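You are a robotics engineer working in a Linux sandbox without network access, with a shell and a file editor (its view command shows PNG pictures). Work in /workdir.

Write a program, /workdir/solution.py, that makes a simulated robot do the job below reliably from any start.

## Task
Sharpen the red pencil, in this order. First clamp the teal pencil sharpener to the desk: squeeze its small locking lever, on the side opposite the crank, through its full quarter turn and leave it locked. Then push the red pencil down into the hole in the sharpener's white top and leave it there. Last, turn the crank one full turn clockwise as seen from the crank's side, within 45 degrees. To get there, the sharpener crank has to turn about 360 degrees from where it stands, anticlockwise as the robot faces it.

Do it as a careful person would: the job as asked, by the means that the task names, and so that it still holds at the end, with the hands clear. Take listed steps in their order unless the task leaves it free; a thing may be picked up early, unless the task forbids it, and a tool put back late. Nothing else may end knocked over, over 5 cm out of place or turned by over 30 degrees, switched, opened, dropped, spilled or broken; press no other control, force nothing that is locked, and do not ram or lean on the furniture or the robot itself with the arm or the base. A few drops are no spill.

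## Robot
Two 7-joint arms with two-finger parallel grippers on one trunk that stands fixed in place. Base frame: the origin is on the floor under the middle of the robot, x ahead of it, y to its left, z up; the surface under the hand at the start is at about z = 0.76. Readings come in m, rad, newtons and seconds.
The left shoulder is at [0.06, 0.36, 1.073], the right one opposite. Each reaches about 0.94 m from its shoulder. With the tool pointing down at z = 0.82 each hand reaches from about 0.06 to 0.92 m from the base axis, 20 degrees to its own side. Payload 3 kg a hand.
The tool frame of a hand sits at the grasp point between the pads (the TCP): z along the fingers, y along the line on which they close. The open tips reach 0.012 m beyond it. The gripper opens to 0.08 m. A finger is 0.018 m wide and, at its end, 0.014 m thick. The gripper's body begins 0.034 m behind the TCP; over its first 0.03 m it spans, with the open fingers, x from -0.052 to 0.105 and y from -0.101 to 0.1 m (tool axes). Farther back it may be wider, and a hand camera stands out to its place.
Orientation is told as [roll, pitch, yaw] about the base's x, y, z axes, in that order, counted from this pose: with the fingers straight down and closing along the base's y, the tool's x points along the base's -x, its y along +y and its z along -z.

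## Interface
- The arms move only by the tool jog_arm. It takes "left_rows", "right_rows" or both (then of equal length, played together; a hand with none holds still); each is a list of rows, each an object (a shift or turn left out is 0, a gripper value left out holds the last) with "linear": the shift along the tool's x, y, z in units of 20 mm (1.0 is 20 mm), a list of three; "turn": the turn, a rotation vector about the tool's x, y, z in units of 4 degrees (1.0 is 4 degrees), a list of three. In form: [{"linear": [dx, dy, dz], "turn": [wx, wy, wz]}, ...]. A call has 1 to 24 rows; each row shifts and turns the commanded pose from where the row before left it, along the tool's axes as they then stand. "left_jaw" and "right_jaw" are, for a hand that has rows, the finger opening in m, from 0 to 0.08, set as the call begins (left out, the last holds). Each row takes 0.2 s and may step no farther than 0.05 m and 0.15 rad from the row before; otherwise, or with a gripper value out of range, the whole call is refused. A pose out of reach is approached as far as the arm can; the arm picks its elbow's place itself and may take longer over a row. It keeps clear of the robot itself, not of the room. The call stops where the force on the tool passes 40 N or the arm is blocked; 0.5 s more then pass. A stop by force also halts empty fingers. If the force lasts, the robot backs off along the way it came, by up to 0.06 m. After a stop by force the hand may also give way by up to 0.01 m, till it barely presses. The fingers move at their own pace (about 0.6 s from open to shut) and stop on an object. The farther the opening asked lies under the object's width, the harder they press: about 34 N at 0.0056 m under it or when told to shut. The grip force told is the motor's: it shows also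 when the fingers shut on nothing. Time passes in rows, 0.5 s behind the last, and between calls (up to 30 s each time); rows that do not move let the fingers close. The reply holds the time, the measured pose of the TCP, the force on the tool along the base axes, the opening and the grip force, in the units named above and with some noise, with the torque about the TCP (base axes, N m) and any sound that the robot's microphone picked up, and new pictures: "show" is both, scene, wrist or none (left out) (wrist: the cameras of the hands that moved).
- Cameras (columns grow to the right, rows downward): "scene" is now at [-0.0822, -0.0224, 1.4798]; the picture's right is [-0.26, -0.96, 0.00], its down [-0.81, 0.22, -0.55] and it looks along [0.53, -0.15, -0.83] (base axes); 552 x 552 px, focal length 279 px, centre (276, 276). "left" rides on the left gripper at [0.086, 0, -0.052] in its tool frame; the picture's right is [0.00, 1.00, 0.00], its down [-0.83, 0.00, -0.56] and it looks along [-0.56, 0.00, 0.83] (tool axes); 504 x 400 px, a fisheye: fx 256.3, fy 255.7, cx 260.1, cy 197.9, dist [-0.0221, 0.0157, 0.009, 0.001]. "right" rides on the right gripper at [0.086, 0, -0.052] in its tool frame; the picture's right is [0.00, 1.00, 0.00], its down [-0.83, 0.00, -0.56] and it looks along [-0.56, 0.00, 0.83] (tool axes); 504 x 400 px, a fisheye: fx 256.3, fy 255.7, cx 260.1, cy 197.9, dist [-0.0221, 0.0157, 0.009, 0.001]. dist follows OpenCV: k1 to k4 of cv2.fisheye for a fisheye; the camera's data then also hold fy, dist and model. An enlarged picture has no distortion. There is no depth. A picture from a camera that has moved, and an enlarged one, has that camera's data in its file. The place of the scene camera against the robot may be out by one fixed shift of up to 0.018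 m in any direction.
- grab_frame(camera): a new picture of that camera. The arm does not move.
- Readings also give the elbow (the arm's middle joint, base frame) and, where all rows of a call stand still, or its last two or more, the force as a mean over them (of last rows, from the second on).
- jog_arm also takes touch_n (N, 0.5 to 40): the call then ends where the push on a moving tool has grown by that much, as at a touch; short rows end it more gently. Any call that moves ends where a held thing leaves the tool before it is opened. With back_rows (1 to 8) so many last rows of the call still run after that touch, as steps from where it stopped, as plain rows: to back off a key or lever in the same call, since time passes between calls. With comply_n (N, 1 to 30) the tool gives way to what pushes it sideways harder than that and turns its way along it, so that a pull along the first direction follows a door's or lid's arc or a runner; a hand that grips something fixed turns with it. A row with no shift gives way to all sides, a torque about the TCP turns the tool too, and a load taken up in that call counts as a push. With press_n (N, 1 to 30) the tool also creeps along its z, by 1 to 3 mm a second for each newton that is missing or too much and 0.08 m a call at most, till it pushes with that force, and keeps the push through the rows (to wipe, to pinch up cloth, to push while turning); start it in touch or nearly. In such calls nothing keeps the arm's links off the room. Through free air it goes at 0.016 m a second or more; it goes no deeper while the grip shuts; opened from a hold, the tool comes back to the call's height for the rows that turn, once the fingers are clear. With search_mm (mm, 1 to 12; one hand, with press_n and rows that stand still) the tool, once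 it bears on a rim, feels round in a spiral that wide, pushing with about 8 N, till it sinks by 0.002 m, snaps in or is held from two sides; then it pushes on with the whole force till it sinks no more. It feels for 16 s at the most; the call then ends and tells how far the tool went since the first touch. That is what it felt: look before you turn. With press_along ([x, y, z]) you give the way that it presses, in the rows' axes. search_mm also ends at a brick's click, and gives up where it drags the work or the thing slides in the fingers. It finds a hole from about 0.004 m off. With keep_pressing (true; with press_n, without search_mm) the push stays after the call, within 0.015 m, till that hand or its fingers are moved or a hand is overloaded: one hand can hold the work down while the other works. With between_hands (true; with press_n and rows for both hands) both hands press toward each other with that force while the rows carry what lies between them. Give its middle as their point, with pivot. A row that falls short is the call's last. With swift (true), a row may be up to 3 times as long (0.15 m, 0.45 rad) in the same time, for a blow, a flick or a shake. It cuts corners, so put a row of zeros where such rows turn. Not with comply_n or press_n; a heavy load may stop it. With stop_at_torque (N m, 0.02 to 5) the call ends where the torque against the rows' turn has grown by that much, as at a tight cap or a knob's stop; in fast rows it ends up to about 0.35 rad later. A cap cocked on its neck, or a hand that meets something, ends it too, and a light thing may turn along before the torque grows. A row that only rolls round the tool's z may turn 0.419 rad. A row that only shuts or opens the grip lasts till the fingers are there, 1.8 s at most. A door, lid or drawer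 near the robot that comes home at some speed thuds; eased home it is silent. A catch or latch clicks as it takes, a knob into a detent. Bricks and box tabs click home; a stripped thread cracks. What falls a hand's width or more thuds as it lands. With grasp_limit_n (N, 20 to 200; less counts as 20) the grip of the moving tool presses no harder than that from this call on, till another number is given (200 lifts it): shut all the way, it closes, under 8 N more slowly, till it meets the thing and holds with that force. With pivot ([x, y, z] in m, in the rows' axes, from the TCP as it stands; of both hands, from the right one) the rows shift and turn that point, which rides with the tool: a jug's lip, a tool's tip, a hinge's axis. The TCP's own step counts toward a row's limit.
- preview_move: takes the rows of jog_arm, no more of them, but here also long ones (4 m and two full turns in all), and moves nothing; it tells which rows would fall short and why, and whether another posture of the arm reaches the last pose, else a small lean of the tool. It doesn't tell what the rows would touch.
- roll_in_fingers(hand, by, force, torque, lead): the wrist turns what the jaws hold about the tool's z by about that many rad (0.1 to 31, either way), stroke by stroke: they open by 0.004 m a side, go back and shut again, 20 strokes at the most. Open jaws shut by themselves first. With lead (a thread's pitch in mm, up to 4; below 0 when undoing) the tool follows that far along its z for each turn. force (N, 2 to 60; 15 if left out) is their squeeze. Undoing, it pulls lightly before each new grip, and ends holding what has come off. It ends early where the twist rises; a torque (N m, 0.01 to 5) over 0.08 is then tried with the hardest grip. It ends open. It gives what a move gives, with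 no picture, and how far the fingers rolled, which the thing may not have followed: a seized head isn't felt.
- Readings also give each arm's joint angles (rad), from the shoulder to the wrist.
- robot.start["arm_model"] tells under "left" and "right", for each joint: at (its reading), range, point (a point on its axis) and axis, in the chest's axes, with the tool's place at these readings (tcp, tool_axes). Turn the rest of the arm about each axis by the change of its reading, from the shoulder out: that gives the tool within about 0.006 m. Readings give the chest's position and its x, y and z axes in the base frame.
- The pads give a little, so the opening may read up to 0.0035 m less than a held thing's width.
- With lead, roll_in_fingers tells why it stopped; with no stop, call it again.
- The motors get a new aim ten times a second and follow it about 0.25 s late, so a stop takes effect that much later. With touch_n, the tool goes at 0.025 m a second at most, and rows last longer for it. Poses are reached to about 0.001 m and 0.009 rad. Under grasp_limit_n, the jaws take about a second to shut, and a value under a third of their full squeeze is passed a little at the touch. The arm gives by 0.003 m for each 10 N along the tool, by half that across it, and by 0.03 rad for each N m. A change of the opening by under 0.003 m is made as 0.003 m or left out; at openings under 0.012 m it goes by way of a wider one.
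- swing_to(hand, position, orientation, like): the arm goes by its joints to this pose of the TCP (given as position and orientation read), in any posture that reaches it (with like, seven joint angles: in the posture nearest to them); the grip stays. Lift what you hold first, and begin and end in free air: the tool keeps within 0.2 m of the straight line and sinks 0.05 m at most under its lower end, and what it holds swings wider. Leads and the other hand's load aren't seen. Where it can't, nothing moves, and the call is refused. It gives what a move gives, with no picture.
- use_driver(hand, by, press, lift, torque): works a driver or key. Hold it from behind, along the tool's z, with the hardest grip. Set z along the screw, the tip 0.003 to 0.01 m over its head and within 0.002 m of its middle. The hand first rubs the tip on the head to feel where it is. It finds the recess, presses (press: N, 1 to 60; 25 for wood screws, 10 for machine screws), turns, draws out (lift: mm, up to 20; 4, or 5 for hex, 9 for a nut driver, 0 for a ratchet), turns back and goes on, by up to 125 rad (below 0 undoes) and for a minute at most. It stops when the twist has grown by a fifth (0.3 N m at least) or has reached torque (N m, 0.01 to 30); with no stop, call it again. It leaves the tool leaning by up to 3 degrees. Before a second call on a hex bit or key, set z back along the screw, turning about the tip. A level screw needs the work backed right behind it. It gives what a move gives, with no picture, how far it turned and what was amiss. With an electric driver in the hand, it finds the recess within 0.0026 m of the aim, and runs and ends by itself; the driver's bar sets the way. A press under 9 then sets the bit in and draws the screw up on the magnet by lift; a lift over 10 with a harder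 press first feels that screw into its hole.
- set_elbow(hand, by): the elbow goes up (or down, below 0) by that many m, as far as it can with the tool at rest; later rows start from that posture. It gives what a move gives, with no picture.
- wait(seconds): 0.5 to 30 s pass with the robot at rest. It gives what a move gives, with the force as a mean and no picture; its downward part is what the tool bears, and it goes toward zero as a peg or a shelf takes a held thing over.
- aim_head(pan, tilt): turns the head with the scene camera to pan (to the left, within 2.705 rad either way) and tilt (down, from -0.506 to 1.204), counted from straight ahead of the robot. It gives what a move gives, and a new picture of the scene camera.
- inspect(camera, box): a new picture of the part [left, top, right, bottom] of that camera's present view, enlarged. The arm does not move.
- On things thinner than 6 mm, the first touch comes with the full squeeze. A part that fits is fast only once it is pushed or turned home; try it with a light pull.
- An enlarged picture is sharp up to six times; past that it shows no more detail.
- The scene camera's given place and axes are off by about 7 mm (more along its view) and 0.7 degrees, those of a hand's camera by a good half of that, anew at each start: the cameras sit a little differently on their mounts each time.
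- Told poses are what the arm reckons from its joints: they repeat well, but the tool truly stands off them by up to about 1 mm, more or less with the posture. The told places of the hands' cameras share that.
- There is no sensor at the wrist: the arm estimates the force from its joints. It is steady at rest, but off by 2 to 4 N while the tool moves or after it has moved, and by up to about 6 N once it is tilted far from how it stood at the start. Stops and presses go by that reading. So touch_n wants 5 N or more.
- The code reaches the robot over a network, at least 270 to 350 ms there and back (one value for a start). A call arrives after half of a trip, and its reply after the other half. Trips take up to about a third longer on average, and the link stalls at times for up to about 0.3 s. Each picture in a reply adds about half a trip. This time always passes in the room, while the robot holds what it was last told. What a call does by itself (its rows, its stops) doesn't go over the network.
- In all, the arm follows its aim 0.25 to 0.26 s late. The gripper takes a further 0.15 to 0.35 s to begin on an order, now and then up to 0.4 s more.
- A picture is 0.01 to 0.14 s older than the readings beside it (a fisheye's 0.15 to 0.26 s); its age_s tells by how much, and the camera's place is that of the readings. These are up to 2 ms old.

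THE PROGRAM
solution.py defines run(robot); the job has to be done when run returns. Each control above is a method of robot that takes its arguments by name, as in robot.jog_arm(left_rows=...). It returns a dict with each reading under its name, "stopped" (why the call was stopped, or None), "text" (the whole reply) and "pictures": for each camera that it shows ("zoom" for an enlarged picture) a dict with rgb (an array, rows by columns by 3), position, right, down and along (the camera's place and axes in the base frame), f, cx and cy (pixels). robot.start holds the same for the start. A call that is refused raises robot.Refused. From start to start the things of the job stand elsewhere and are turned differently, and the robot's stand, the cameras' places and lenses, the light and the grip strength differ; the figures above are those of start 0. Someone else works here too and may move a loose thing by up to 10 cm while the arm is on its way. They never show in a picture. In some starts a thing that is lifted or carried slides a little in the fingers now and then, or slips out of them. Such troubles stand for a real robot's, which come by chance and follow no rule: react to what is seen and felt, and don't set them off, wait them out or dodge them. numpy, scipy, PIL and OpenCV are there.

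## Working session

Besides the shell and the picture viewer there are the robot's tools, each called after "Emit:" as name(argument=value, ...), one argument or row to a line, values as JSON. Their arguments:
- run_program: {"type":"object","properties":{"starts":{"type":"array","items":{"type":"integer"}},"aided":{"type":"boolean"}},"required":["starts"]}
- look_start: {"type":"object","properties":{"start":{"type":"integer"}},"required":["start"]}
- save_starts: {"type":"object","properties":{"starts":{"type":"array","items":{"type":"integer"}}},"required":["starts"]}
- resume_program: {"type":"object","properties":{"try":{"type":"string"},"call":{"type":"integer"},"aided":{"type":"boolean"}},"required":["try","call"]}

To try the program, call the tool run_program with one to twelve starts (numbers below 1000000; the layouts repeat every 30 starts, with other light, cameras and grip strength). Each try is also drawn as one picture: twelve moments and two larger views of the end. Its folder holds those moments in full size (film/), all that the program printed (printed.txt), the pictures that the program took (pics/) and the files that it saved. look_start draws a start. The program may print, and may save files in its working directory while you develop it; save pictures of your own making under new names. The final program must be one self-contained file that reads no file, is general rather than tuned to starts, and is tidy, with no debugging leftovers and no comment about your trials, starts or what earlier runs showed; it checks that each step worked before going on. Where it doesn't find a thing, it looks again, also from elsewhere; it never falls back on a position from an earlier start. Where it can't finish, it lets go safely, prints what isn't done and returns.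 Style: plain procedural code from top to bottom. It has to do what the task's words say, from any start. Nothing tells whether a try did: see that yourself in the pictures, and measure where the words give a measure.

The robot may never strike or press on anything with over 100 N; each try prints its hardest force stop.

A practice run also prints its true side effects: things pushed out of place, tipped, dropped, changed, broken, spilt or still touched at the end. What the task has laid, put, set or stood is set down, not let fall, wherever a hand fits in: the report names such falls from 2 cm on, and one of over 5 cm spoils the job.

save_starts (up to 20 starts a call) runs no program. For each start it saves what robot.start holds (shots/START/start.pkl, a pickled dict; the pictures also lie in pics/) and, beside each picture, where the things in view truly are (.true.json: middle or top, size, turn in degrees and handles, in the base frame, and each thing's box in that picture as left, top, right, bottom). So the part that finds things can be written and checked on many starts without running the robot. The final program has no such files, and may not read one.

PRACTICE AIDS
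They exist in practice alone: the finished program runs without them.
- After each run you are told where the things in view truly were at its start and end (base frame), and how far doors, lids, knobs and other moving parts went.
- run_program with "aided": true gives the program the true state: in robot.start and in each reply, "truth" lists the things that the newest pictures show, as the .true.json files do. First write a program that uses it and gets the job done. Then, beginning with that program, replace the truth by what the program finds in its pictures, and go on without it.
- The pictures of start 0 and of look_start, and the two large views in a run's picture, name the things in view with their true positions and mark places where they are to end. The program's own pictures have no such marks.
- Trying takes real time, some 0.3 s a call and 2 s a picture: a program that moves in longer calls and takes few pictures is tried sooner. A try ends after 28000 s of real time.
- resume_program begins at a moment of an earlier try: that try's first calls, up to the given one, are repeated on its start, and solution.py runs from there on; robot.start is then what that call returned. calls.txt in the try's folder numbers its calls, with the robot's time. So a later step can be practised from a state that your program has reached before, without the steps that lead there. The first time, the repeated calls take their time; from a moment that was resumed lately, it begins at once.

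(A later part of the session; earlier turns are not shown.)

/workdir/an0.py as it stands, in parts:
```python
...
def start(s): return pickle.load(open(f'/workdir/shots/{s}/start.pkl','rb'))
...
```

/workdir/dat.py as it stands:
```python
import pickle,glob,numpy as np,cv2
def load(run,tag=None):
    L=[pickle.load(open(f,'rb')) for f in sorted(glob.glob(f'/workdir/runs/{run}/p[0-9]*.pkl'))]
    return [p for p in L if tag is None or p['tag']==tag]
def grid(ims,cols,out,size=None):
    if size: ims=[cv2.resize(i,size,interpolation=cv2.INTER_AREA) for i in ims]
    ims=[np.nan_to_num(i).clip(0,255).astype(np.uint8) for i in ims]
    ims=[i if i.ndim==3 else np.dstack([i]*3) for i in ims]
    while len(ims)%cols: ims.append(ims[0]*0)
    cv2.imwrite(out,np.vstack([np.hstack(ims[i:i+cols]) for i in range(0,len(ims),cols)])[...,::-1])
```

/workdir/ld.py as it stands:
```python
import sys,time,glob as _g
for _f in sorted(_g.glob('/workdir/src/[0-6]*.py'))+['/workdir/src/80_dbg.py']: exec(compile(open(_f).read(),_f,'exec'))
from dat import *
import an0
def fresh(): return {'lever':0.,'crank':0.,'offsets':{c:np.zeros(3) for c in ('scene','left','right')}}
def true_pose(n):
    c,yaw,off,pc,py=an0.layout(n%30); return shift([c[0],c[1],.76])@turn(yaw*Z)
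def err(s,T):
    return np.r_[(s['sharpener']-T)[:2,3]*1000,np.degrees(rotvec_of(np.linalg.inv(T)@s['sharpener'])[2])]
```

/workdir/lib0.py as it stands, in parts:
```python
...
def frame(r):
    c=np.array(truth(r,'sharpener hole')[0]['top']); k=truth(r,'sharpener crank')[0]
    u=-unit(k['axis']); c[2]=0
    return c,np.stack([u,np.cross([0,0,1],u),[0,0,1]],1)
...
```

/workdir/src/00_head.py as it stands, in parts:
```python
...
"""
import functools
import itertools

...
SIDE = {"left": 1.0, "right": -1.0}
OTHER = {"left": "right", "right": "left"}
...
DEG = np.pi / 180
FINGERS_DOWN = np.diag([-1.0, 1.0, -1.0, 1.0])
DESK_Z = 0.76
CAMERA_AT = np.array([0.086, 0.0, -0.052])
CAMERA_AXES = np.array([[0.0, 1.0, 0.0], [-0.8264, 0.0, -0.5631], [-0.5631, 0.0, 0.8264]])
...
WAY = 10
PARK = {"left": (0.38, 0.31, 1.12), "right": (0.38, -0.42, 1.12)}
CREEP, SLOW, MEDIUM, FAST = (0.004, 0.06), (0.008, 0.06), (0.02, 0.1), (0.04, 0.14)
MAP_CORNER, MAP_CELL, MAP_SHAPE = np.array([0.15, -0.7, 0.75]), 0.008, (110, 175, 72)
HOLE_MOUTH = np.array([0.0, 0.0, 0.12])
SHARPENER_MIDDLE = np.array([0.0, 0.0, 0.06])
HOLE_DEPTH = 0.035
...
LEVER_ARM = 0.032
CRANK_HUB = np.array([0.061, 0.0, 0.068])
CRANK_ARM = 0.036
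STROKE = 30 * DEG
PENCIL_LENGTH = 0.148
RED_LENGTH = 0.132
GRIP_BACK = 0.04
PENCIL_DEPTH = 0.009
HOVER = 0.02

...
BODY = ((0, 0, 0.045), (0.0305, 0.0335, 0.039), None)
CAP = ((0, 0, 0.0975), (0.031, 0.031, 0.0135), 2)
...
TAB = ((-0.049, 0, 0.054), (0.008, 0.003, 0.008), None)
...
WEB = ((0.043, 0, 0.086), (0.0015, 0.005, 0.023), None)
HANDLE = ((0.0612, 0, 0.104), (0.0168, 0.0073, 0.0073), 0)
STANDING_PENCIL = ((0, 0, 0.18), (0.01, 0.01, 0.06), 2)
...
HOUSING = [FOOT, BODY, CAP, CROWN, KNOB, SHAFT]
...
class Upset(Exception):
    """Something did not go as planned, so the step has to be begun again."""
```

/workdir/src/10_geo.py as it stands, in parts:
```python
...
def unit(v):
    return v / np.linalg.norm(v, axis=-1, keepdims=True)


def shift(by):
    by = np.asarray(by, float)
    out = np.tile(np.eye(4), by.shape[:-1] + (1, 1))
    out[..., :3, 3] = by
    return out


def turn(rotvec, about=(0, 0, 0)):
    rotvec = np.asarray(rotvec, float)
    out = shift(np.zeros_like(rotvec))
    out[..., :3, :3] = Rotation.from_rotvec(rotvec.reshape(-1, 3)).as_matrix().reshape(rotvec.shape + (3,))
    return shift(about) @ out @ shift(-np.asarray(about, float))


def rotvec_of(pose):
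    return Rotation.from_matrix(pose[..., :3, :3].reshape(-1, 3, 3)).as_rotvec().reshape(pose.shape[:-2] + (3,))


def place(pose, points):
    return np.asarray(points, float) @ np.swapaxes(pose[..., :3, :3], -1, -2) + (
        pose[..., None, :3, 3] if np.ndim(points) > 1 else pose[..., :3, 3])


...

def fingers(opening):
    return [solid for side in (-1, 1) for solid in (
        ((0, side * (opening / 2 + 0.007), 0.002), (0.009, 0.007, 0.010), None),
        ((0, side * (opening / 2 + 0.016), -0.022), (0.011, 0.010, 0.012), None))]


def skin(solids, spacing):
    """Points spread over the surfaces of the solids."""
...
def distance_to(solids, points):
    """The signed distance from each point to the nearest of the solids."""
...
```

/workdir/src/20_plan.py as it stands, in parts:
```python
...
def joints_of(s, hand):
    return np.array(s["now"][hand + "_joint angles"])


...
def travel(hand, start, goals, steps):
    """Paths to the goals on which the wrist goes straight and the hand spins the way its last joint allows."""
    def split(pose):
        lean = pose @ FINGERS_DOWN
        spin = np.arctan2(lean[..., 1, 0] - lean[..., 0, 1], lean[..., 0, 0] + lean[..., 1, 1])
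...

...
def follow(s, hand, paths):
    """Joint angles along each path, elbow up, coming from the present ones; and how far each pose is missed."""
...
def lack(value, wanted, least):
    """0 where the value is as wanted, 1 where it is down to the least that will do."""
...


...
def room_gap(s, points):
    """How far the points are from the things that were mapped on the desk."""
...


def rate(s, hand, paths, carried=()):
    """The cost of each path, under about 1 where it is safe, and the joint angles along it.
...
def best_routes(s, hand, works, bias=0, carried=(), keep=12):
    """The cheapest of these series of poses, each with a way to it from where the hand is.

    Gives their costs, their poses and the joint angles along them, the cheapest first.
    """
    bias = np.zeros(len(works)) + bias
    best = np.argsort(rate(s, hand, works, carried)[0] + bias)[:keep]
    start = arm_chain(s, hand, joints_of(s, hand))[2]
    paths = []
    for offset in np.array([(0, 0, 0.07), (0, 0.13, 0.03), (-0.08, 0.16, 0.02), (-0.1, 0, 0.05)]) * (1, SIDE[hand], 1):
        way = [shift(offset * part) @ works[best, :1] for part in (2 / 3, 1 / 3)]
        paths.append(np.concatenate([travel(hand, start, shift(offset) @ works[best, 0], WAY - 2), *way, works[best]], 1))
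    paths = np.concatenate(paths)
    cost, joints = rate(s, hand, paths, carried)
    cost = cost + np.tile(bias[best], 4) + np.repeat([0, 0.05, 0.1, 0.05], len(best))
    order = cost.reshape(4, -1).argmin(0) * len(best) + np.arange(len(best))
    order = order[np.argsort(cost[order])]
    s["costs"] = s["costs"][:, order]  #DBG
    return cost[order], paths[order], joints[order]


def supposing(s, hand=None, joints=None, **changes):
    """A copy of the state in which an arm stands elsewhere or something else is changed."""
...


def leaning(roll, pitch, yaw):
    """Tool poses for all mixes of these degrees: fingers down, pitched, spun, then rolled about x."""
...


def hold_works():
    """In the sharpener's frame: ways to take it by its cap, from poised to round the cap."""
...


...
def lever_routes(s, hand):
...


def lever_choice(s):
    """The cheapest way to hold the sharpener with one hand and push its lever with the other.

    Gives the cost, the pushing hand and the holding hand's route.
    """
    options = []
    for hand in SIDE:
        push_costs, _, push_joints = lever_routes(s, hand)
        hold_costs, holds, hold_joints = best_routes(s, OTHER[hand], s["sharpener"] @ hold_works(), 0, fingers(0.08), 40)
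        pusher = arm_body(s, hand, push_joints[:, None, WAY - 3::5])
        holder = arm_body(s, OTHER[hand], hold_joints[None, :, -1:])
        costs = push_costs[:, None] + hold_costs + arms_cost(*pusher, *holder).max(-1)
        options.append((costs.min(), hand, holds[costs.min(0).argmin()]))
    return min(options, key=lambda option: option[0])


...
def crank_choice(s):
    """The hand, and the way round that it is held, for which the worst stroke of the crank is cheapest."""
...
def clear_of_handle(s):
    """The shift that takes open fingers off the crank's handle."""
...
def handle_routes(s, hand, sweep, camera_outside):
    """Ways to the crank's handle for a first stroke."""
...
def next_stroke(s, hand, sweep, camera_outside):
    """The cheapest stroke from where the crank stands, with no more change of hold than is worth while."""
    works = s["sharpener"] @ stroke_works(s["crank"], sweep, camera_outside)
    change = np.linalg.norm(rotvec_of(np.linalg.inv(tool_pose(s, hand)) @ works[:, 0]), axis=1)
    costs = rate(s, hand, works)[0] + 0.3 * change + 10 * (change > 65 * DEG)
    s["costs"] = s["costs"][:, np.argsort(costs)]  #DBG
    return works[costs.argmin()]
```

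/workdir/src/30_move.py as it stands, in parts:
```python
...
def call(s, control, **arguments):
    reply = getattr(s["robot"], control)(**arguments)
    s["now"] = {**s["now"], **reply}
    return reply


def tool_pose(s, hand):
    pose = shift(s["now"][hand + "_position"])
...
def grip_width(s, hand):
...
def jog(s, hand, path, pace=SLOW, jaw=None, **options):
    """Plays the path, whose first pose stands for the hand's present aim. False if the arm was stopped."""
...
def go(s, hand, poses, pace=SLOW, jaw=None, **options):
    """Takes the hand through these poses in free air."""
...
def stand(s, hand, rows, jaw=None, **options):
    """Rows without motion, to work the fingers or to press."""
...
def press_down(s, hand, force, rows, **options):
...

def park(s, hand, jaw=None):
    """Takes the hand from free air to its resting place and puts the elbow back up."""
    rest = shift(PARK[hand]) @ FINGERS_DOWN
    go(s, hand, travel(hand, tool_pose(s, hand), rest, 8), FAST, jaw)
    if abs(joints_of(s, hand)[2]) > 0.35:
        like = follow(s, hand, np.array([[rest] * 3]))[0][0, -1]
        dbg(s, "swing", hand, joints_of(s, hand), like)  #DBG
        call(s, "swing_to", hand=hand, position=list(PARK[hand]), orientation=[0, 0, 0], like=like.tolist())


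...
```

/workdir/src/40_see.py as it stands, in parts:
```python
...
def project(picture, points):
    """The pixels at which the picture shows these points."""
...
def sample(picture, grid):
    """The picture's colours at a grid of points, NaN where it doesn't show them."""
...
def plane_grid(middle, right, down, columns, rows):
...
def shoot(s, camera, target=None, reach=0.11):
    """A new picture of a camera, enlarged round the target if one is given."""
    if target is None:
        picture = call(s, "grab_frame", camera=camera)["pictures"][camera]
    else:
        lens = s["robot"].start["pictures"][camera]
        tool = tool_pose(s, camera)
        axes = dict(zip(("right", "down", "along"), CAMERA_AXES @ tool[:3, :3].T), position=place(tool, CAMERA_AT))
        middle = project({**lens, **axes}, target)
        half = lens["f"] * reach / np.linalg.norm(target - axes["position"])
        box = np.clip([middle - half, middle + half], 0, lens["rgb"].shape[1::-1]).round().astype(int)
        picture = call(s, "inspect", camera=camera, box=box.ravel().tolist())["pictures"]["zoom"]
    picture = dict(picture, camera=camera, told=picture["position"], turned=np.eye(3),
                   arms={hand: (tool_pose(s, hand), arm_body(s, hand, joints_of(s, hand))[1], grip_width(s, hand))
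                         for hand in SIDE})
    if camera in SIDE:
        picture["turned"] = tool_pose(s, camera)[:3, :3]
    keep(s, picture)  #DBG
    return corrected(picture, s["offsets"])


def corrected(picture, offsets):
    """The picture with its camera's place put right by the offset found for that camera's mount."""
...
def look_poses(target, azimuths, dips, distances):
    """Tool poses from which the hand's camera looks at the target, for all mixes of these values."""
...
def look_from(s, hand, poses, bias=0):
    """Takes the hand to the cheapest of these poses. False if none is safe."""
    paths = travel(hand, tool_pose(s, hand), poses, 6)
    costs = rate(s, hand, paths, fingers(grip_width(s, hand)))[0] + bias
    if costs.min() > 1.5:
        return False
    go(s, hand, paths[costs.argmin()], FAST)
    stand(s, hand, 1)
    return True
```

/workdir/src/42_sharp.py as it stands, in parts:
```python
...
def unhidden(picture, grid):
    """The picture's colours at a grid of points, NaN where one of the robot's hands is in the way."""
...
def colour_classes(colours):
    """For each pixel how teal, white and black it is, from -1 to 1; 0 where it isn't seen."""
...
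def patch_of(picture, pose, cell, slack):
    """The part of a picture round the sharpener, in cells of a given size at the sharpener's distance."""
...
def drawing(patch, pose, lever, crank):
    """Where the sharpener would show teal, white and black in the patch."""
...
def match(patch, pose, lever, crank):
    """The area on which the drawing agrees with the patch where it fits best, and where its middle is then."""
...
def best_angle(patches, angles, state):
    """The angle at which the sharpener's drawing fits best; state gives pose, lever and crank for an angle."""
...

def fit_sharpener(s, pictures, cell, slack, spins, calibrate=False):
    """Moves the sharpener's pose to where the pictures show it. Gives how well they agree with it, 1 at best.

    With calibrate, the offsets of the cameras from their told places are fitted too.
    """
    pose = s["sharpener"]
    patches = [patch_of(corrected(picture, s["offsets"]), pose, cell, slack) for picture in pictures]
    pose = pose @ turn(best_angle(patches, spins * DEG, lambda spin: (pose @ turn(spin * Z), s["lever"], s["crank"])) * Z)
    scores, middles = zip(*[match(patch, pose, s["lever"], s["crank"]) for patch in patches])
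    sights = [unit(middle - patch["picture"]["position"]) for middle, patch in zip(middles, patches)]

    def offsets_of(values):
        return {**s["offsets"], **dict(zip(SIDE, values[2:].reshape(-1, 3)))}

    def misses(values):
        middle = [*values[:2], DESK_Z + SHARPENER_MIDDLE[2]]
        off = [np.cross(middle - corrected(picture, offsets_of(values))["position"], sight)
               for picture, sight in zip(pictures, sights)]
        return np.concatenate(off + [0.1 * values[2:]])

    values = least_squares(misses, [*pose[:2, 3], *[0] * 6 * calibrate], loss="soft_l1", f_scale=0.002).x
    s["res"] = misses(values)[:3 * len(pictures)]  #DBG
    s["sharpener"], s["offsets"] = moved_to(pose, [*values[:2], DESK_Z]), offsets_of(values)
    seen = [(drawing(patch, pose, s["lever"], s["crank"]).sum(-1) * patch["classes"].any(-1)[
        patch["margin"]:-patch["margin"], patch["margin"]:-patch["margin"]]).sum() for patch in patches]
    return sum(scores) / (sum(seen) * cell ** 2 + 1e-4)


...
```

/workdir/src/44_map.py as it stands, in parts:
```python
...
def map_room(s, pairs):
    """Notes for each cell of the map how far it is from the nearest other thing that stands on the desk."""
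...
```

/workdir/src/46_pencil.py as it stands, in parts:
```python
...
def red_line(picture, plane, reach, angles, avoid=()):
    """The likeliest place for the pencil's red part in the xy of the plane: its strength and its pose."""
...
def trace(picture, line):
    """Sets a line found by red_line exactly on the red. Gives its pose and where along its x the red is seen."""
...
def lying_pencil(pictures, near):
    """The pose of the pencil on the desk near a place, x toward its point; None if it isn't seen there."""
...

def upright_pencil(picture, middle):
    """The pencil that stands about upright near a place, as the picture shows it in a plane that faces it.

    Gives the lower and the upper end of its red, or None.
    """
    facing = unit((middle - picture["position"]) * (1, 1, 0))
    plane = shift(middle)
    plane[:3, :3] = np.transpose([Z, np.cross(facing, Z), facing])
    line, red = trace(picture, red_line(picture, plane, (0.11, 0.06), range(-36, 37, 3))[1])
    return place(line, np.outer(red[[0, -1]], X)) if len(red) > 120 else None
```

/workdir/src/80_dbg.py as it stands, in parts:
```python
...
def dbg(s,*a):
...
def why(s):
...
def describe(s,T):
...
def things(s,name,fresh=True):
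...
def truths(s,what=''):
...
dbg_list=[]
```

```bash
cd /workdir && cp -r src src_old1 && python - <<'E'
import re
def sub(f,a,b):
    t=open(f).read(); assert t.count(a)==1,(f,a,t.count(a)); open(f,'w').write(t.replace(a,b))
H='src/00_head.py'
sub(H,'import functools\n','import contextlib\nimport functools\n')
sub(H,'CREEP, SLOW','''STATIONS = {"left": [((0.36, 0.22, 1.25), 55), ((0.54, 0.3, 1.2), 0), ((0.54, 0.06, 1.2), 0)],
            "right": [((0.36, -0.3, 1.25), -55), ((0.54, -0.36, 1.2), 0), ((0.54, -0.12, 1.2), 0)]}
DETOURS = np.array([(0, 0, 0.07), (0, 0.13, 0.03), (-0.08, 0.16, 0.02), (-0.1, 0, 0.05)])
TOO_RISKY = 8
CREEP, SLOW''')
sub(H,'GRIP_BACK = 0.04\n','PENCIL_RADIUS = 0.004\n')
sub(H,'HOVER = 0.02','HOVER = 0.03')
P='src/20_plan.py'
sub(P,'np.array([(0, 0, 0.07), (0, 0.13, 0.03), (-0.08, 0.16, 0.02), (-0.1, 0, 0.05)]) * (1, SIDE[hand], 1)','DETOURS * (1, SIDE[hand], 1)')
sub(P,'''    s["costs"] = s["costs"][:, np.argsort(costs)]  #DBG
    return works[costs.argmin()]
''','''    s["costs"] = s["costs"][:, np.argsort(costs)]  #DBG
    return costs.min(), works[costs.argmin()]


def pencil_solids(held):
    """Small boxes along a pencil that has the given pose in the tool's frame."""
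    middles = place(held, np.outer(np.linspace(-0.5, 0.5, 9) * PENCIL_LENGTH, X))
    return [(middle, (PENCIL_RADIUS,) * 3, None) for middle in middles]


def pencil_grips():
    """Poses of the pencil in the tool's frame, x toward its point; and what speaks against each."""
    for back, facing in itertools.product((0.04, 0.025, 0.058, 0.01, -0.02, -0.05), (-1, 1)):
        held = shift((facing * back, 0, PENCIL_DEPTH)) @ FINGERS_DOWN @ turn(np.pi * (facing > 0) * Z)
        yield held, 30 * abs(back - 0.04)


def pencil_routes(s, hand, pencil, held):
    """Ways down to a place on the desk where the pencil lies or is to lie."""
    grip = pencil @ np.linalg.inv(held)
    tips = place(np.linalg.inv(s["sharpener"]) @ grip, skin(fingers(0.03), 0.01))
    works = np.array([[shift(height * Z) @ grip for height in (0.1, 0.03, 0)]])
    return best_routes(s, hand, works, lack(distance_to(s["solids"], tips).min(), 0.008, 0.003))


def insert_routes(s, hand, held):
    """Ways to bring the pencil upright over the hole, side on to the head, from where it can be pushed in."""
    upright = turn(np.outer(np.arange(0, 360, 10) * DEG, Z)) @ turn(90 * DEG * Y) @ np.linalg.inv(held)
    over = shift(place(s["sharpener"], HOLE_MOUTH) + (PENCIL_LENGTH / 2 + HOVER) * Z) @ upright[:, None]
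    pushed_in = rate(s, hand, shift(-(HOVER + HOLE_DEPTH) * Z) @ over, fingers(0.03))[0]
    return best_routes(s, hand, over, pushed_in + lack(np.abs(upright[:, 0, 1]), 0.9, 0.5), pencil_solids(held))
''')
M='src/30_move.py'
sub(M,'''    reply = getattr(s["robot"], control)(**arguments)
''','''    try:
        reply = getattr(s["robot"], control)(**arguments)
    except s["robot"].Refused as refusal:
        raise Upset(f"{control} was refused: {refusal}") from refusal
    sounds(s, reply)  #DBG
''')
t=open(M).read(); t=t[:t.index('def park(')]+'''def holds(s, hand, width):
    """Whether the fingers are pressing on something of about this width."""
    return s["now"][hand + "_grasp_force"] > 5 and abs(grip_width(s, hand) + 0.002 - width) < 0.002 + 0.1 * width


def park(s, hand):
    """Takes the hand from free air to its resting place by the safest of a few ways, and puts the elbow back up."""
    tool, rest = tool_pose(s, hand), shift(PARK[hand]) @ FINGERS_DOWN
    paths = np.array([travel(hand, tool, rest, 10)] + [
        [shift(offset / 2) @ tool, shift(offset) @ tool, *travel(hand, shift(offset) @ tool, rest, 8)]
        for offset in DETOURS * (1, SIDE[hand], 1)])
    costs = rate(s, hand, paths, fingers(grip_width(s, hand)))[0] + 0.05 * np.arange(len(paths))
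    dbg(s, "park", hand, costs)  #DBG
    go(s, hand, paths[costs.argmin()], FAST)
    if abs(joints_of(s, hand)[2]) > 0.35:
        like = follow(s, hand, np.array([[rest] * 3]))[0][0, -1]
        dbg(s, "swing", hand, joints_of(s, hand), like)  #DBG
        with contextlib.suppress(Upset):
            call(s, "swing_to", hand=hand, position=list(PARK[hand]), orientation=[0, 0, 0], like=like.tolist())


def arrive(s, hand, costs, routes, jaw=None):
    """Goes along the best route's way and on to the first pose of its work. Gives the poses of that work."""
    if costs[0] > TOO_RISKY:
        raise Upset(f"the {hand} arm has too little room")
    s["last"] = hand
    go(s, hand, routes[0, :WAY - 2], FAST, jaw)
    go(s, hand, routes[0, WAY - 2:WAY + 1], MEDIUM)
    dbg(s, "arrived", hand, joints_of(s, hand), (tool_pose(s, hand) - routes[0, WAY])[:3, 3] * 1000)  #DBG
    return routes[0, WAY:]


def withdraw(s):
    """Lets go, draws the fingers back along their length and brings both hands to rest, the last to come first."""
    for hand in (s["last"], OTHER[s["last"]]):
        if np.linalg.norm(tool_pose(s, hand)[:3, 3] - PARK[hand]) > 0.02:
            if s["now"][hand + "_grasp_force"] > 5 and grip_width(s, hand) > 0.003:
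                stand(s, hand, 5, jaw=min(grip_width(s, hand) + 0.024, 0.08))
            jog(s, hand, [np.eye(4), shift(-0.06 * Z)])
            park(s, hand)


def attempt(s, step, *arguments):
    """Runs a step and brings the hands to rest, however it ends."""
    try:
        step(s, *arguments)
    except Upset as problem:
        print("Setback:", problem)
    withdraw(s)


'''; open(M,'w').write(t)
S='src/40_see.py'
sub(S,'''        lens = s["robot"].start["pictures"][camera]
        tool = tool_pose(s, camera)
        axes = dict(zip(("right", "down", "along"), CAMERA_AXES @ tool[:3, :3].T), position=place(tool, CAMERA_AT))
        middle = project({**lens, **axes}, target)
        half = lens["f"] * reach / np.linalg.norm(target - axes["position"])
''','''        lens = dict(s["lenses"][camera])
        if camera in SIDE:
            tool = tool_pose(s, camera)
            lens.update(zip(("right", "down", "along"), CAMERA_AXES @ tool[:3, :3].T), position=place(tool, CAMERA_AT))
        middle = project(lens, target)
        half = lens["f"] * reach / np.linalg.norm(target - lens["position"])
''')
sub(S,'''    go(s, hand, paths[costs.argmin()], FAST)
    stand(s, hand, 1)
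''','''    s["last"] = hand
    go(s, hand, [*paths[costs.argmin()], poses[costs.argmin()]], FAST)
''')
R='src/42_sharp.py'
sub(R,'''def fit_sharpener(s, pictures, cell, slack, spins, calibrate=False):
    """Moves the sharpener's pose to where the pictures show it. Gives how well they agree with it, 1 at best.
''','''def sighting(s, picture, slack):
    """How well the picture shows the sharpener near its place, 1 at best, and how far from that place."""
    patch = patch_of(corrected(picture, s["offsets"]), s["sharpener"], 0.001, slack)
    state = s["sharpener"], s["lever"], s["crank"]
    score, middle = match(patch, *state)
    inner = slice(patch["margin"], -patch["margin"])
    seen = (drawing(patch, *state).sum(-1) * patch["classes"][inner, inner].any(-1)).sum() * patch["cell"] ** 2
    return score / max(seen, 0.002), middle - patch["middle"]


def fit_sharpener(s, pictures, cell, slack, spins, calibrate=False):
    """Moves the sharpener's pose to where the pictures show it.
''')
sub(R,'''    scores, middles = zip(*[match(patch, pose, s["lever"], s["crank"]) for patch in patches])
    sights = [unit(middle - patch["picture"]["position"]) for middle, patch in zip(middles, patches)]
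''','''    sights = [unit(match(patch, pose, s["lever"], s["crank"])[1] - patch["picture"]["position"]) for patch in patches]
''')
t=open(R).read(); a=t.index('    seen = [(drawing(patch, pose'); t=t[:a]+'''

def fit_lever_and_crank(s, pictures):
    """Reads the lever's angle, and the crank's within half a turn of where it is thought to be."""
    pose = s["sharpener"]
    patches = [patch_of(corrected(picture, s["offsets"]), pose, 0.0012, 0.003) for picture in pictures]
    s["lever"] = best_angle(patches, np.arange(-10, 101, 5) * DEG, lambda angle: (pose, angle, s["crank"]))
    for steps in (np.arange(-180, 181, 12), np.arange(-12, 13, 3)):
        s["crank"] = best_angle(patches, s["crank"] + steps * DEG, lambda angle: (pose, s["lever"], angle))


def spot_sharpener(s, pictures):
    """Finds the sharpener roughly, anywhere on the desk. False if the pictures don't show it."""
    grid = plane_grid(np.array([0.55, 0, DESK_Z + BODY[0][2]]), 0.005 * X, 0.005 * Y, 160, 240)
    teal = sum(np.maximum(colour_classes(unhidden(picture, grid))[..., 0], 0) for picture in pictures)
    teal = cv2.GaussianBlur(teal, (0, 0), 6)
    for _ in range(5):
        spot = grid[np.unravel_index(teal.argmax(), teal.shape)]
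        teal[np.linalg.norm(grid - spot, axis=-1) < 0.08] = 0
        s["sharpener"] = shift([*spot[:2], DESK_Z])
        fit_sharpener(s, pictures, 0.003, 0.04, np.arange(-15, 376, 15))
        fit_sharpener(s, pictures, 0.002, 0.015, np.arange(-20, 21, 5))
        dbg(s, "spot", s["sharpener"][:2, 3] * 1000, np.array([sighting(s, picture, 0.012)[0] for picture in pictures]))  #DBG
        if sum(sighting(s, picture, 0.012)[0] > 0.5 for picture in pictures) >= 2:
            return True
    return False


'''; open(R,'w').write(t)
Q='src/46_pencil.py'
t=open(Q).read(); t=t[:t.index('def upright_pencil')]+'''def pencil_over_hole(s, picture, expected):
    """The pencil at or over the hole as the picture shows it in the xz of its expected pose.

    Gives its pose, told by the lower end of its red, and the length over which red is seen; or None.
    The sharpener in the same picture shows how far the camera is off.
    """
    quality, off = sighting(s, picture, 0.04 if picture["camera"] == "scene" else 0.01)
    picture = dict(picture, position=picture["position"] - off)
    plane = expected @ turn(90 * DEG * X)
    line, red = trace(picture, red_line(picture, plane, (0.12, 0.08), range(-45, 46, 3))[1])
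    dbg(s, "over hole", picture["camera"], quality, off * 1000, len(red) / 2, np.ptp(red) * 1000 if len(red) else 0)  #DBG
    if quality > 0.4 and len(red) > 130:
        return line @ shift((red[-1] + PENCIL_LENGTH / 2 - RED_LENGTH) * X) @ turn(-90 * DEG * X), np.ptp(red)
    return None


'''; open(Q,'w').write(t)
E
cat > src/50_look.py <<'E'
# ---------------------------------------------------------------- going to look

def survey(s):
    """Looks over the whole desk with both hands, finds the sharpener and maps the other things."""
    for drawn_back in (0, 0.06, 0.12):
        triples = []
        for hand in SIDE:
            for position, yaw in STATIONS[hand]:
                station = shift(position - drawn_back * X * (yaw == 0)) @ leaning([0], [-22], [yaw])[0]
                triples.append([])
                for corner in shift(np.array([(-0.035, 0), (0, 0.04), (0.035, 0)]) @ CAMERA_AXES[:2]):
                    go(s, hand, [*travel(hand, tool_pose(s, hand), station @ corner, 2), station @ corner], FAST, 0.08)
                    triples[-1].append(shoot(s, hand))
            park(s, hand)
        if spot_sharpener(s, [triple[-1] for triple in triples]):
            s["home"] = s["sharpener"]
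            map_room(s, [pair for triple in triples for pair in itertools.combinations(triple, 2)])
            return
    raise Upset("the sharpener is not to be seen")


def measure_sharpener(s):
    """Measures the sharpener's pose, lever and crank from several sides; searches for it if it is gone."""
    for _ in range(4):
        s["tag"] = "sharp"  #DBG
        target, pictures = place(s["sharpener"], SHARPENER_MIDDLE), []
        for hand in SIDE:
            for azimuth in (80, 45, 5):
                poses = look_poses(target, -SIDE[hand] * (azimuth + np.array([0, -12, 12, -24])), [45, 35], [0.3, 0.26])
                if look_from(s, hand, poses, 0.03 * np.arange(len(poses))):
                    pictures.append(shoot(s, hand, target))
            park(s, hand)
        if len(pictures) >= 2:
            trial = supposing(s)
            fit_sharpener(trial, pictures, 0.0015, 0.02, np.arange(-18, 19, 3), True)
            fit_lever_and_crank(trial, pictures)
            fit_sharpener(trial, pictures, 0.0008, 0.005, np.arange(-3, 4), True)
            qualities = [sighting(trial, picture, 0.003)[0] for picture in pictures]
            measured(trial, qualities)  #DBG
            if min(qualities) > 0.45:
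                s.update(trial)
                return
        s["tag"] = "map"  #DBG
        survey(s)
    raise Upset("the sharpener can't be measured")


def check_sharpener(s, hand):
    """Makes sure, with the camera of a hand that is near it, that the sharpener has not been moved."""
    s["tag"] = "stay"  #DBG
    quality, off = sighting(s, shoot(s, hand), 0.02)
    dbg(s, "stayed", quality, off * 1000)  #DBG
    if quality < 0.45 or np.linalg.norm(off) > 0.007:
        raise Upset("the sharpener is no longer where it was")


def pencil_seen_closely(s, guess):
    """The pose of the pencil that seems to lie at the guess, from a close look; None if it isn't there."""
    pictures, target = [], guess[:3, 3]
    hand = "left" if target[1] > -0.05 else "right"
    for azimuth in (0, 50, 95, -40):
        poses = look_poses(target, -SIDE[hand] * (azimuth + np.array([0, 15, -15])), [65, 50], [0.26, 0.33])
        if look_from(s, hand, poses, 0.03 * np.arange(len(poses))):
            pictures.append(shoot(s, hand, target, 0.13))
            pencil, certainty = lying_pencil(pictures, guess)
            dbg(s, "close", hand, azimuth, certainty, pencil_error(s, pencil), dbg_list)  #DBG
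            dbg_list.clear()  #DBG
            if certainty > 30:
                break
    park(s, hand)
    return pencil if pictures and certainty > 10 else None


def find_pencil(s):
    """Searches the desk for the red pencil, with the head first and then with the hands."""
    s["tag"] = "find"  #DBG
    wrong = []
    for camera in ("scene", "left", "right") * 2:
        if camera in SIDE:
            position, yaw = STATIONS[camera][-1]
            drawn_back = 0.2 if len(wrong) < 3 else 0
            look_from(s, camera, shift(position - drawn_back * X) @ leaning([0], [-10, 0], [yaw]))
        picture = shoot(s, camera)
        if camera in SIDE:
            park(s, camera)
        strength, guess = red_line(picture, shift((0.55, 0, DESK_Z + PENCIL_RADIUS)), (0.4, 0.6), range(0, 180, 4), wrong)
        dbg(s, "guess", camera, strength, guess[:2, 3] * 1000)  #DBG
        pencil = pencil_seen_closely(s, guess)
        if pencil is not None:
            return pencil
        wrong.append(guess)
    raise Upset("the red pencil is not to be seen")


def pencil_under(s, hand, pencil):
    """The pose of the pencil as the hand that hovers over it sees it now."""
    s["tag"] = "hover"  #DBG
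    seen, _ = lying_pencil([shoot(s, hand)], pencil)
    if seen is not None and seen[:3, 0] @ pencil[:3, 0] < 0:
        seen = seen @ shift((RED_LENGTH - PENCIL_LENGTH) * X) @ turn(np.pi * Z)
    dbg(s, "hover", pencil_error(s, seen), dbg_list)  #DBG
    dbg_list.clear()  #DBG
    if seen is None or apart(seen, pencil) > 0.02:
        raise Upset("the pencil is no longer where it was")
    return seen


def views_of_hole(s, hand, toward):
    """Pictures of the hole and what is over it: by the head and, if more are asked for, by the given hand.

    They look roughly along the level direction toward.
    """
    s["tag"] = "hole"  #DBG
    target = place(s["sharpener"], HOLE_MOUTH) + 0.03 * Z
    yield shoot(s, "scene", target, 0.19)
    for spread in ((0, -15, 15, -30, 30), (-45, 45, -60, 60)):
        azimuths = np.arctan2(toward[1], toward[0]) / DEG + np.array(spread)
        if look_from(s, hand, look_poses(target, azimuths, [15, 25], [0.3, 0.36])):
            picture = shoot(s, hand, target, 0.19)
            park(s, hand)
            yield picture


def see_held_pencil(s, hand, held):
    """The pose that the pencil has in the tool's frame while it is held over the hole."""
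    tool = tool_pose(s, hand)
    for picture in views_of_hole(s, OTHER[hand], tool[:3, 1] * np.sign(tool[0, 1])):
        seen = pencil_over_hole(s, picture, tool @ held)
        dbg(s, "held", picture["camera"], seen and held_error(s, seen[0]), "model", held_error(s, tool @ held))  #DBG
        if s.pop("both", 0): continue  #DBG
        if seen and abs(seen[1] - RED_LENGTH) < 0.006:
            return np.linalg.inv(tool) @ seen[0]
        if seen and apart(seen[0], tool @ held) < 0.006:
            return np.linalg.inv(tool) @ seen[0]
    raise Upset("the pencil in the fingers is not to be seen")


def pencil_stands(s):
    """Whether the pencil stands in the hole, down to its bottom."""
    mouth = place(s["sharpener"], HOLE_MOUTH)
    for picture in views_of_hole(s, "left" if mouth[1] > -0.05 else "right", X):
        way = mouth - picture["position"]
        upright = shift(mouth + (PENCIL_LENGTH / 2 - HOLE_DEPTH) * Z) @ turn(np.arctan2(way[0], -way[1]) * Z) @ turn(90 * DEG * Y)
        seen = pencil_over_hole(s, picture, upright)
        if seen:
            lower_end = place(seen[0], (RED_LENGTH - PENCIL_LENGTH / 2) * X)
            dbg(s, "stands", (lower_end - mouth) * 1000, seen[1], truths(s, "p"))  #DBG
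            if np.linalg.norm(lower_end - mouth) < 0.008 and abs(seen[1] - (PENCIL_LENGTH - HOLE_DEPTH)) < 0.012:
                return True
    return False


E
cat > src/60_job.py <<'E'
# ---------------------------------------------------------------- clamping the sharpener

def roomy_place(s):
    """Where the sharpener should stand for both hands to have room: as it is, or a few centimetres off."""
    def cost_at(pose):
        there = supposing(s, sharpener=pose)
        crowded = lack(room_gap(s, place(pose, skin(s["solids"], 0.02))).min(), 0.04, 0.02)
        return lever_choice(there)[0] + crank_choice(there)[0] + crowded

    options = [(cost_at(s["sharpener"]) - 1.5, s["sharpener"])]
    if options[0][0] > 1.5:
        for way, spin in itertools.product((135, 180, 225), (-22, 0, 22)):
            there = shift(0.038 * place(turn(way * DEG * Z), X)) @ s["home"] @ turn(spin * DEG * Z)
            options.append((cost_at(there), there))
    dbg(s, "places", np.array([option[0] for option in options]))  #DBG
    return min(options, key=lambda option: option[0])[1]


def take_cap(s, hand, costs, routes):
    """Grips the sharpener by its cap. Gives the tool's pose."""
    work = arrive(s, hand, costs, routes, 0.08)
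    check_sharpener(s, hand)
    go(s, hand, work[1:], touch_n=10)
    stand(s, hand, 6, jaw=0, grasp_limit_n=200)
    dbg(s, "cap", grip_width(s, hand), s["now"][hand + "_grasp_force"], sighting(s, shoot(s, hand), 0.02))  #DBG
    if not holds(s, hand, 2 * CAP[1][0]):
        raise Upset("the fingers missed the sharpener's cap")
    return work[-1]


def move_sharpener(s, goal):
    """Lifts the sharpener just clear of the desk and stands it at the goal."""
    works = hold_works()
    options = []
    for hand in SIDE:
        at_goal = rate(supposing(s, sharpener=goal), hand, goal @ works, fingers(0.08))[0]
        options.append((hand, *best_routes(s, hand, s["sharpener"] @ works, at_goal, fingers(0.08))[:2]))
    hand, costs, routes = min(options, key=lambda option: option[1][0])
    dbg(s, "move", hand, costs[0], describe(s, routes[0, -1]))  #DBG
    grip = take_cap(s, hand, costs, routes)
    carried = np.linalg.inv(grip) @ s["sharpener"]
    there, lift = goal @ np.linalg.inv(carried), shift(0.004 * Z)
    jog(s, hand, [grip, lift @ grip, lift @ there, there], CREEP)
    s["sharpener"] = level(tool_pose(s, hand) @ carried)
    dbg(s, "moved", s["now"][hand + "_contact_force"], truths(s))  #DBG


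def push_lever(s):
    """One hand presses the sharpener onto the desk while the other pushes the lever over."""
    _, pusher, costs, routes = lever_choice(s)
    dbg(s, "lever", _, pusher, costs[0], describe(s, routes[0, -1]))  #DBG
    take_cap(s, OTHER[pusher], costs, routes)
    press_down(s, OTHER[pusher], 12, 8, keep_pressing=True)
    costs, routes, _ = lever_routes(s, pusher)
    dbg(s, "push", costs[0], why(s), describe(s, routes[0, -1]), _[0, WAY])  #DBG
    work = arrive(s, pusher, costs, routes, 0)
    go(s, pusher, work[1:2], touch_n=10)
    if not jog(s, pusher, work[1:], CREEP):
        raise Upset("the lever's push was stopped")
    dbg(s, "pushed", s["now"][pusher + "_contact_force"], (tool_pose(s, pusher) - work[-1])[:3, 3] * 1000, truths(s))  #DBG
    press_down(s, pusher, 24, 8)
    dbg(s, "pressed", s["now"][pusher + "_contact_force"], (tool_pose(s, pusher) - work[-1])[:3, 3] * 1000, truths(s))  #DBG
    s["lever"] = 90 * DEG
    go(s, pusher, [shift(0.015 * Z) @ tool_pose(s, pusher)])


def clamp(s):
    goal = None
    for _ in range(8):
        measure_sharpener(s)
        if s["lever"] > LOCKED:
            return
        if goal is None or apart(goal, s["sharpener"]) > 0.012:
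            goal = roomy_place(s)
        if apart(goal, s["sharpener"]) > 0.012:
            attempt(s, move_sharpener, goal)
        else:
            attempt(s, push_lever)
    raise Upset("the lever would not go over")


# ---------------------------------------------------------------- the pencil

def pick_pencil(s, pencil):
    """Picks the pencil up. Gives the hand and the pencil's pose in its frame."""
    options = []
    for (held, drawback), hand in itertools.product(pencil_grips(), SIDE):
        if all(option[0] > drawback for option in options):
            costs, routes, _ = pencil_routes(s, hand, pencil, held)
            dbg(s, "pick", hand, held[0, 3], costs[0], why(s), "|", insert_routes(s, hand, held)[0][0], why(s))  #DBG
            onward = min(insert_routes(s, hand, held)[0][0], 4)
            options.append((drawback + costs[0] + onward, hand, held, costs, routes))
    _, hand, held, costs, routes = min(options, key=lambda option: option[0])
    arrive(s, hand, costs, routes, 0.03)
    grip = pencil_under(s, hand, pencil) @ np.linalg.inv(held)
    go(s, hand, [shift(0.03 * Z) @ grip], MEDIUM)
    jog(s, hand, [tool_pose(s, hand), grip], touch_n=8)
    dbg(s, "down", (tool_pose(s, hand) - grip)[:3, 3] * 1000)  #DBG
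    stand(s, hand, 6, jaw=0, grasp_limit_n=200)
    if not holds(s, hand, 2 * PENCIL_RADIUS):
        raise Upset("the fingers missed the pencil")
    go(s, hand, [shift(0.03 * Z) @ grip])
    dbg(s, "picked", grip_width(s, hand))  #DBG
    go(s, hand, [shift(0.22 * Z) @ grip], MEDIUM)
    return hand, held


def push_pencil_in(s, hand, held):
    """Brings the held pencil over the hole and pushes it home. Gives None, or else how it is now held."""
    mouth = place(s["sharpener"], HOLE_MOUTH)
    s["both"] = 1  #DBG
    for _ in range(3):
        costs, routes, _ = insert_routes(s, hand, held)
        dbg(s, "insert", costs[0], why(s), describe(s, routes[0, -1]))  #DBG
        if costs[0] > 4:
            break
        arrive(s, hand, costs, routes)
        for _ in range(4):
            held = see_held_pencil(s, hand, held)
            pencil = tool_pose(s, hand) @ held
            point, tilt = place(pencil, PENCIL_LENGTH / 2 * X), np.cross(pencil[:3, 0], -Z)
            aim = shift(mouth + 0.01 * Z - point) @ turn(tilt, point) @ tool_pose(s, hand)
            if np.linalg.norm(tilt) > 0.2:
                break
            go(s, hand, [aim])
            if np.linalg.norm(point - mouth - 0.01 * Z) < 0.003:
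                jog(s, hand, [tool_pose(s, hand), shift(-(HOLE_DEPTH + 0.016) * Z) @ aim], CREEP, touch_n=10)
                depth = aim[2, 3] - tool_pose(s, hand)[2, 3] - 0.01
                dbg(s, "in", depth, s["now"][hand + "_contact_force"], truths(s, "p"))  #DBG
                if depth > 0.015:
                    press_down(s, hand, 12, 6)
                    dbg(s, "in", aim[2, 3] - tool_pose(s, hand)[2, 3] - 0.01, s["now"][hand + "_contact_force"], truths(s, "p"))  #DBG
                    return None
                go(s, hand, [shift(0.02 * Z) @ aim])
    return held


def lay_pencil_down(s, hand, held, pencil):
    """Lowers the held pencil onto the desk, by touch."""
    costs, routes, _ = pencil_routes(s, hand, pencil, held)
    work = arrive(s, hand, costs, routes)
    jog(s, hand, [tool_pose(s, hand), shift(-0.003 * Z) @ work[-1]], touch_n=8)


def fetch_pencil(s):
    pencil = find_pencil(s)
    s.setdefault("pencil place", pencil)
    hand, held = pick_pencil(s, pencil)
    try:
        held = push_pencil_in(s, hand, held)
    finally:
        if held is not None and holds(s, hand, 2 * PENCIL_RADIUS):
            go(s, hand, [shift(0.04 * Z) @ tool_pose(s, hand)])
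            lay_pencil_down(s, hand, held, s["pencil place"])
    s["solids"] = s["solids"] + [STANDING_PENCIL]


def insert_pencil(s):
    bare = s["solids"]
    for _ in range(6):
        attempt(s, fetch_pencil)
        s["solids"] = bare + [STANDING_PENCIL]
        if pencil_stands(s):
            return
        s["solids"] = bare
    raise Upset("the pencil would not go in")


# ---------------------------------------------------------------- the crank

def work_crank(s, goal):
    """Turns the crank on to the goal, stroke by stroke, taking a new hold of the handle for each."""
    _, hand, camera_outside = crank_choice(s)
    count = int(np.ceil(abs(goal - s["crank"]) / STROKE - 0.2))
    sweep = (goal - s["crank"]) / count
    costs, routes, _ = handle_routes(s, hand, sweep, camera_outside)
    dbg(s, "crank", hand, camera_outside, costs[0], why(s))  #DBG
    go(s, hand, arrive(s, hand, costs, routes, 0.03)[1:2], touch_n=10)
    for _ in range(count):
        cost, stroke = next_stroke(s, hand, sweep, camera_outside)
        if cost > TOO_RISKY:
            raise Upset(f"the {hand} arm has too little room at the crank")
        go(s, hand, stroke[:1], MEDIUM)
        stand(s, hand, 6, jaw=0, grasp_limit_n=20)
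        dbg_list.append(grip_width(s, hand))  #DBG
        if not (holds(s, hand, 2 * HANDLE[1][1]) and jog(s, hand, stroke, CREEP) and holds(s, hand, 2 * HANDLE[1][1])):
            raise Upset("the fingers lost the crank's handle")
        dbg(s, "stroke", describe(s, stroke[0]), cost, why(s), dbg_list.pop(), grip_width(s, hand), s["now"][hand + "_contact_force"], truths(s))  #DBG
        stand(s, hand, 3, jaw=0.03)
        s["crank"] += sweep
    go(s, hand, [clear_of_handle(s) @ tool_pose(s, hand)])


def turn_crank(s):
    goal = s["crank"] + 2 * np.pi
    s["solids"] = HOUSING + [STANDING_PENCIL]
    for _ in range(5):
        attempt(s, work_crank, goal)
        measure_sharpener(s)
        if abs(goal - s["crank"]) < 20 * DEG:
            return
    raise Upset(f"the crank is {(goal - s['crank']) / DEG:.0f} degrees short of its turn")


def run(robot):
    s = {"robot": robot, "now": dict(robot.start), "arms": robot.start["arm_model"], "last": "left",
         "chest": shift(robot.start["chest position"]), "lenses": dict(robot.start["pictures"]),
         "offsets": {camera: np.zeros(3) for camera in ("scene", *SIDE)}, "room": np.ones(MAP_SHAPE, np.float32),
         "sharpener": shift(-Z), "solids": HOUSING + [WEB, HANDLE, TAB], "lever": 0.0, "crank": 0.0}
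    s["chest"][:3, :3] = np.transpose(robot.start["chest axes"])
    s["tag"] = "map"  #DBG
    steps = [("clamping the sharpener", clamp), ("putting the pencil in", insert_pencil), ("turning the crank", turn_crank)]
    try:
        for hand in SIDE:
            go(s, hand, [shift(PARK[hand]) @ FINGERS_DOWN], FAST)
        s["lenses"].update(call(s, "aim_head", pan=0, tilt=0.9)["pictures"])
        survey(s)
        while steps:
            steps[0][1](s)
            steps.pop(0)
        if s["lever"] > LOCKED and pencil_stands(s):
            print("Done: the sharpener is clamped, the pencil is in and the crank has made its turn.")
        else:
            print("Not done: the lever or the pencil has not stayed in place.")
    except Upset as problem:
        print(f"Not done: {', '.join(name for name, _ in steps)} ({problem}).")
        with contextlib.suppress(Upset):
            withdraw(s)
E
python - <<'E'
def sub(f,a,b):
    t=open(f).read(); assert t.count(a)==1,(f,a,t.count(a)); open(f,'w').write(t.replace(a,b))
import os; os.chdir('/workdir')
sub('src/00_head.py','CRANK_HUB =','LOCKED = 80 * DEG\nCRANK_HUB =')
sub('src/10_geo.py','def fingers(','''def apart(first, second):
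    """How far two poses put a point 0.06 m out from their origin apart, at the most."""
    return np.linalg.norm((first - second)[:3, 3]) + 0.06 * np.linalg.norm(rotvec_of(np.linalg.inv(first) @ second))


def level(pose):
    """The pose set upright on the desk."""
    return shift([*pose[:2, 3], DESK_Z]) @ turn(np.arctan2(pose[1, 0], pose[0, 0]) * Z)


def fingers(''')
sub('src/20_plan.py','''        options.append((costs.min(), hand, holds[costs.min(0).argmin()]))
''','''        order = np.argsort(costs.min(0))
        options.append((costs.min(), hand, hold_costs[order], hold_routes[order]))
''')
sub('src/20_plan.py','hold_costs, holds, hold_joints','hold_costs, hold_routes, hold_joints')
sub('src/20_plan.py',"Gives the cost, the pushing hand and the holding hand's route.","Gives the cost, the pushing hand, and the holding hand's costs and routes.")
E
cat >> src/80_dbg.py <<'E'
def sounds(s,reply):
    for l in reply['text'].split('\n'):
        if any(w in l.lower() for w in('sound','click','thud','heard')): print('   ',reply['time_s'],l)
def measured(s,q):
    t=things(s,'sharpener hole') or things(s,'pencil sharpener',False); e=''
    if t:
        T=shift([*t[0].get('top',t[0].get('centre'))[:2],.76])@turn((t[0]['yaw']-90)*DEG*Z)
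        e=np.r_[(s['sharpener']-T)[:2,3]*1000,np.degrees(rotvec_of(np.linalg.inv(T)@s['sharpener'])[2])]
    dbg(s,'measured',s['sharpener'][:2,3]*1000,'err',e,'lever',s['lever']/DEG,'crank',s['crank']/DEG,'q',np.array(q),truths(s)[:2],np.r_[s['offsets']['left'],s['offsets']['right']]*1000)
def pencil_error(s,P):
    if P is None: return None
    t=red(s)
    if not t: return P[:2,3]*1000
    T=shift([*t[0]['centre'][:2],.764])@turn(t[0]['yaw']*DEG*Z); D=np.linalg.inv(T)@P
    return np.r_[D[:2,3]*1000,np.degrees(rotvec_of(D)[2])]
def held_error(s,P):
    t=red(s); tilt=np.degrees(np.arccos(np.clip(-P[2,0],-1,1)))
    if not t: return np.r_[P[:3,3]*1000,tilt]
    return np.r_[(P[:3,3]-t[0]['centre'])*1000,tilt,90-t[0]['tilt']]
E
./build.sh dev && cat > t6.py <<'E'
from ld import *
import pickle
for n in (31,44,68,54,36,59):
    L=load(f'016_start{n}'); s=fresh(); s['now']={'time_s':0.}; T=true_pose(n); P=[p for p in L if p['tag']=='sharp']; t=time.time()
    ok=spot_sharpener(s,[p for p in L if p['tag']=='map'][::4])
    fit_sharpener(s,P,0.0015,0.02,np.arange(-18,19,3),True); fit_lever_and_crank(s,P); fit_sharpener(s,P,0.0008,0.005,np.arange(-3,4,1),True)
    print(n,ok,err(s,T),s['lever']/DEG,s['crank']/DEG,np.array([sighting(s,p,0.003)[0] for p in P]),time.time()-t)
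st=an0.start(0)
s={"now": dict(st), "arms": st["arm_model"], "chest": shift(st["chest position"]),"room": np.ones(MAP_SHAPE, np.float32),"sharpener": shift(-Z), "solids": HOUSING}
for h in SIDE:
    s=supposing(s,h,follow(s,h,np.array([[shift(PARK[h])@FINGERS_DOWN]*3]))[0][0,-1])
for h in SIDE:
    for p,y in STATIONS[h]:
        T=shift(p)@leaning([0],[-22],[y])[0]
        c,j=rate(s,h,travel(h,shift(PARK[h])@FINGERS_DOWN,T[None],6)); print(h,p,c,why(s),j[0,-1])
E
python t6.py
```

```text
1306 ../solution.py
0 spot [ 629.11 -126.94] [0.65 0.76 0.8  0.78]
31 True [-0.54  0.32  0.38] -0.4913842678070066 0.7737729549407958 [0.78 0.83 0.87 0.87 0.87 0.82] 7.045622825622559
0 spot [627.74  21.89] [0.67 0.77 0.83 0.84]
44 True [-0.01  0.07  0.41] 100.0 0.6267099380493165 [0.72 0.75 0.8  0.82 0.79 0.77] 6.718382835388184
0 spot [ 896.56 -138.65] [-0.33 -0.32 -0.46 -0.47]
0 spot [622.52 -38.49] [0.71 0.71 0.65 0.66]
68 True [ 0.15 -0.24 -0.3 ] -0.45950233936309776 0.8912343978881836 [0.81 0.79 0.72 0.71 0.67 0.65] 7.9107983112335205
0 spot [637.72   4.95] [0.71 0.74 0.76 0.74]
54 True [ 1.16 -0.06  0.3 ] 0.7739472389221191 -0.4600181579589836 [0.73 0.73 0.77 0.8  0.77 0.74] 6.322481393814087
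0 spot [677.59  59.13] [0.82 0.78 0.69 0.69]
36 True [ 0.15  0.34 -0.43] 0.38096189498901367 0.034003257751465545 [0.78 0.8  0.8  0.72 0.74 0.81] 6.422553539276123
0 spot [645.97  41.03] [0.72 0.72 0.76 0.76]
59 True [0.11 0.46 0.11] 0.24759650230407715 -0.8789284229278567 [0.75 0.76 0.76 0.75 0.79 0.83] 6.234785079956055
left (0.36, 0.22, 1.25) [0.]  [ 0.33 -0.75  0.23  2.31 -0.23  1.52  1.46]
left (0.54, 0.3, 1.2) [0.]  [ 0.14 -0.46  0.    2.33 -0.06  0.9   0.17]
left (0.54, 0.06, 1.2) [0.]  [ 0.52 -0.17  0.08  2.04 -0.24  0.97  0.72]
right (0.36, -0.3, 1.25) [0.]  [ 0.   -0.91  0.26  2.41 -0.14  1.46  1.15]
right (0.54, -0.36, 1.2) [0.]  [-0.04 -0.47  0.03  2.34  0.02  0.89 -0.02]
right (0.54, -0.12, 1.2) [0.]  [ 0.36 -0.28  0.14  2.15 -0.18  0.94  0.58]
```

```bash
cd /workdir && cat > t7.py <<'E'
from ld import *
n=44
L=load(f'016_start{n}'); s=fresh(); s['now']={'time_s':0.}; s['sharpener']=true_pose(n); P=[p for p in L if p['tag']=='sharp']
fit_sharpener(s,P,0.0015,0.02,np.arange(-18,19,3),True); fit_sharpener(s,P,0.0008,0.005,np.arange(-3,4,1),True)
ims=[[],[],[]]
for p in P:
    pa=patch_of(corrected(p,s['offsets']),s['sharpener'],0.0008,0.003)
    print(np.array([match(pa,s['sharpener'],a*DEG,0)[0]*1e6 for a in range(0,101,10)])-match(pa,s['sharpener'],0,0)[0]*1e6)
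    ims[0].append(sample(pa['picture'],pa['rays']+pa['picture']['position'])); ims[1].append(drawing(pa,s['sharpener'],0,0)*255); ims[2].append(pa['classes'][3:-3,3:-3]*127+127)
grid(sum(ims,[]),6,'v/a.png',(240,240))
E
python t7.py
```

```text
[   0.    -67.71 -142.2  -161.25 -146.17 -101.41   56.35  154.88  196.8   209.1   204.18]
[  0.    -0.84  -1.34   0.   -21.31 -69.6  -91.82 -73.03 -34.82   2.99  29.13]
[0. 0. 0. 0. 0. 0. 0. 0. 0. 0. 0.]
[   0.   -100.33 -184.33 -232.83 -255.23 -257.28 -242.51 -216.04 -173.67 -134.65  -99.14]
[  0.   -59.79 -84.61 -74.86 -56.45 -48.97 -48.95 -48.95 -48.95 -48.95 -48.95]
[0. 0. 0. 0. 0. 0. 0. 0. 0. 0. 0.]
```

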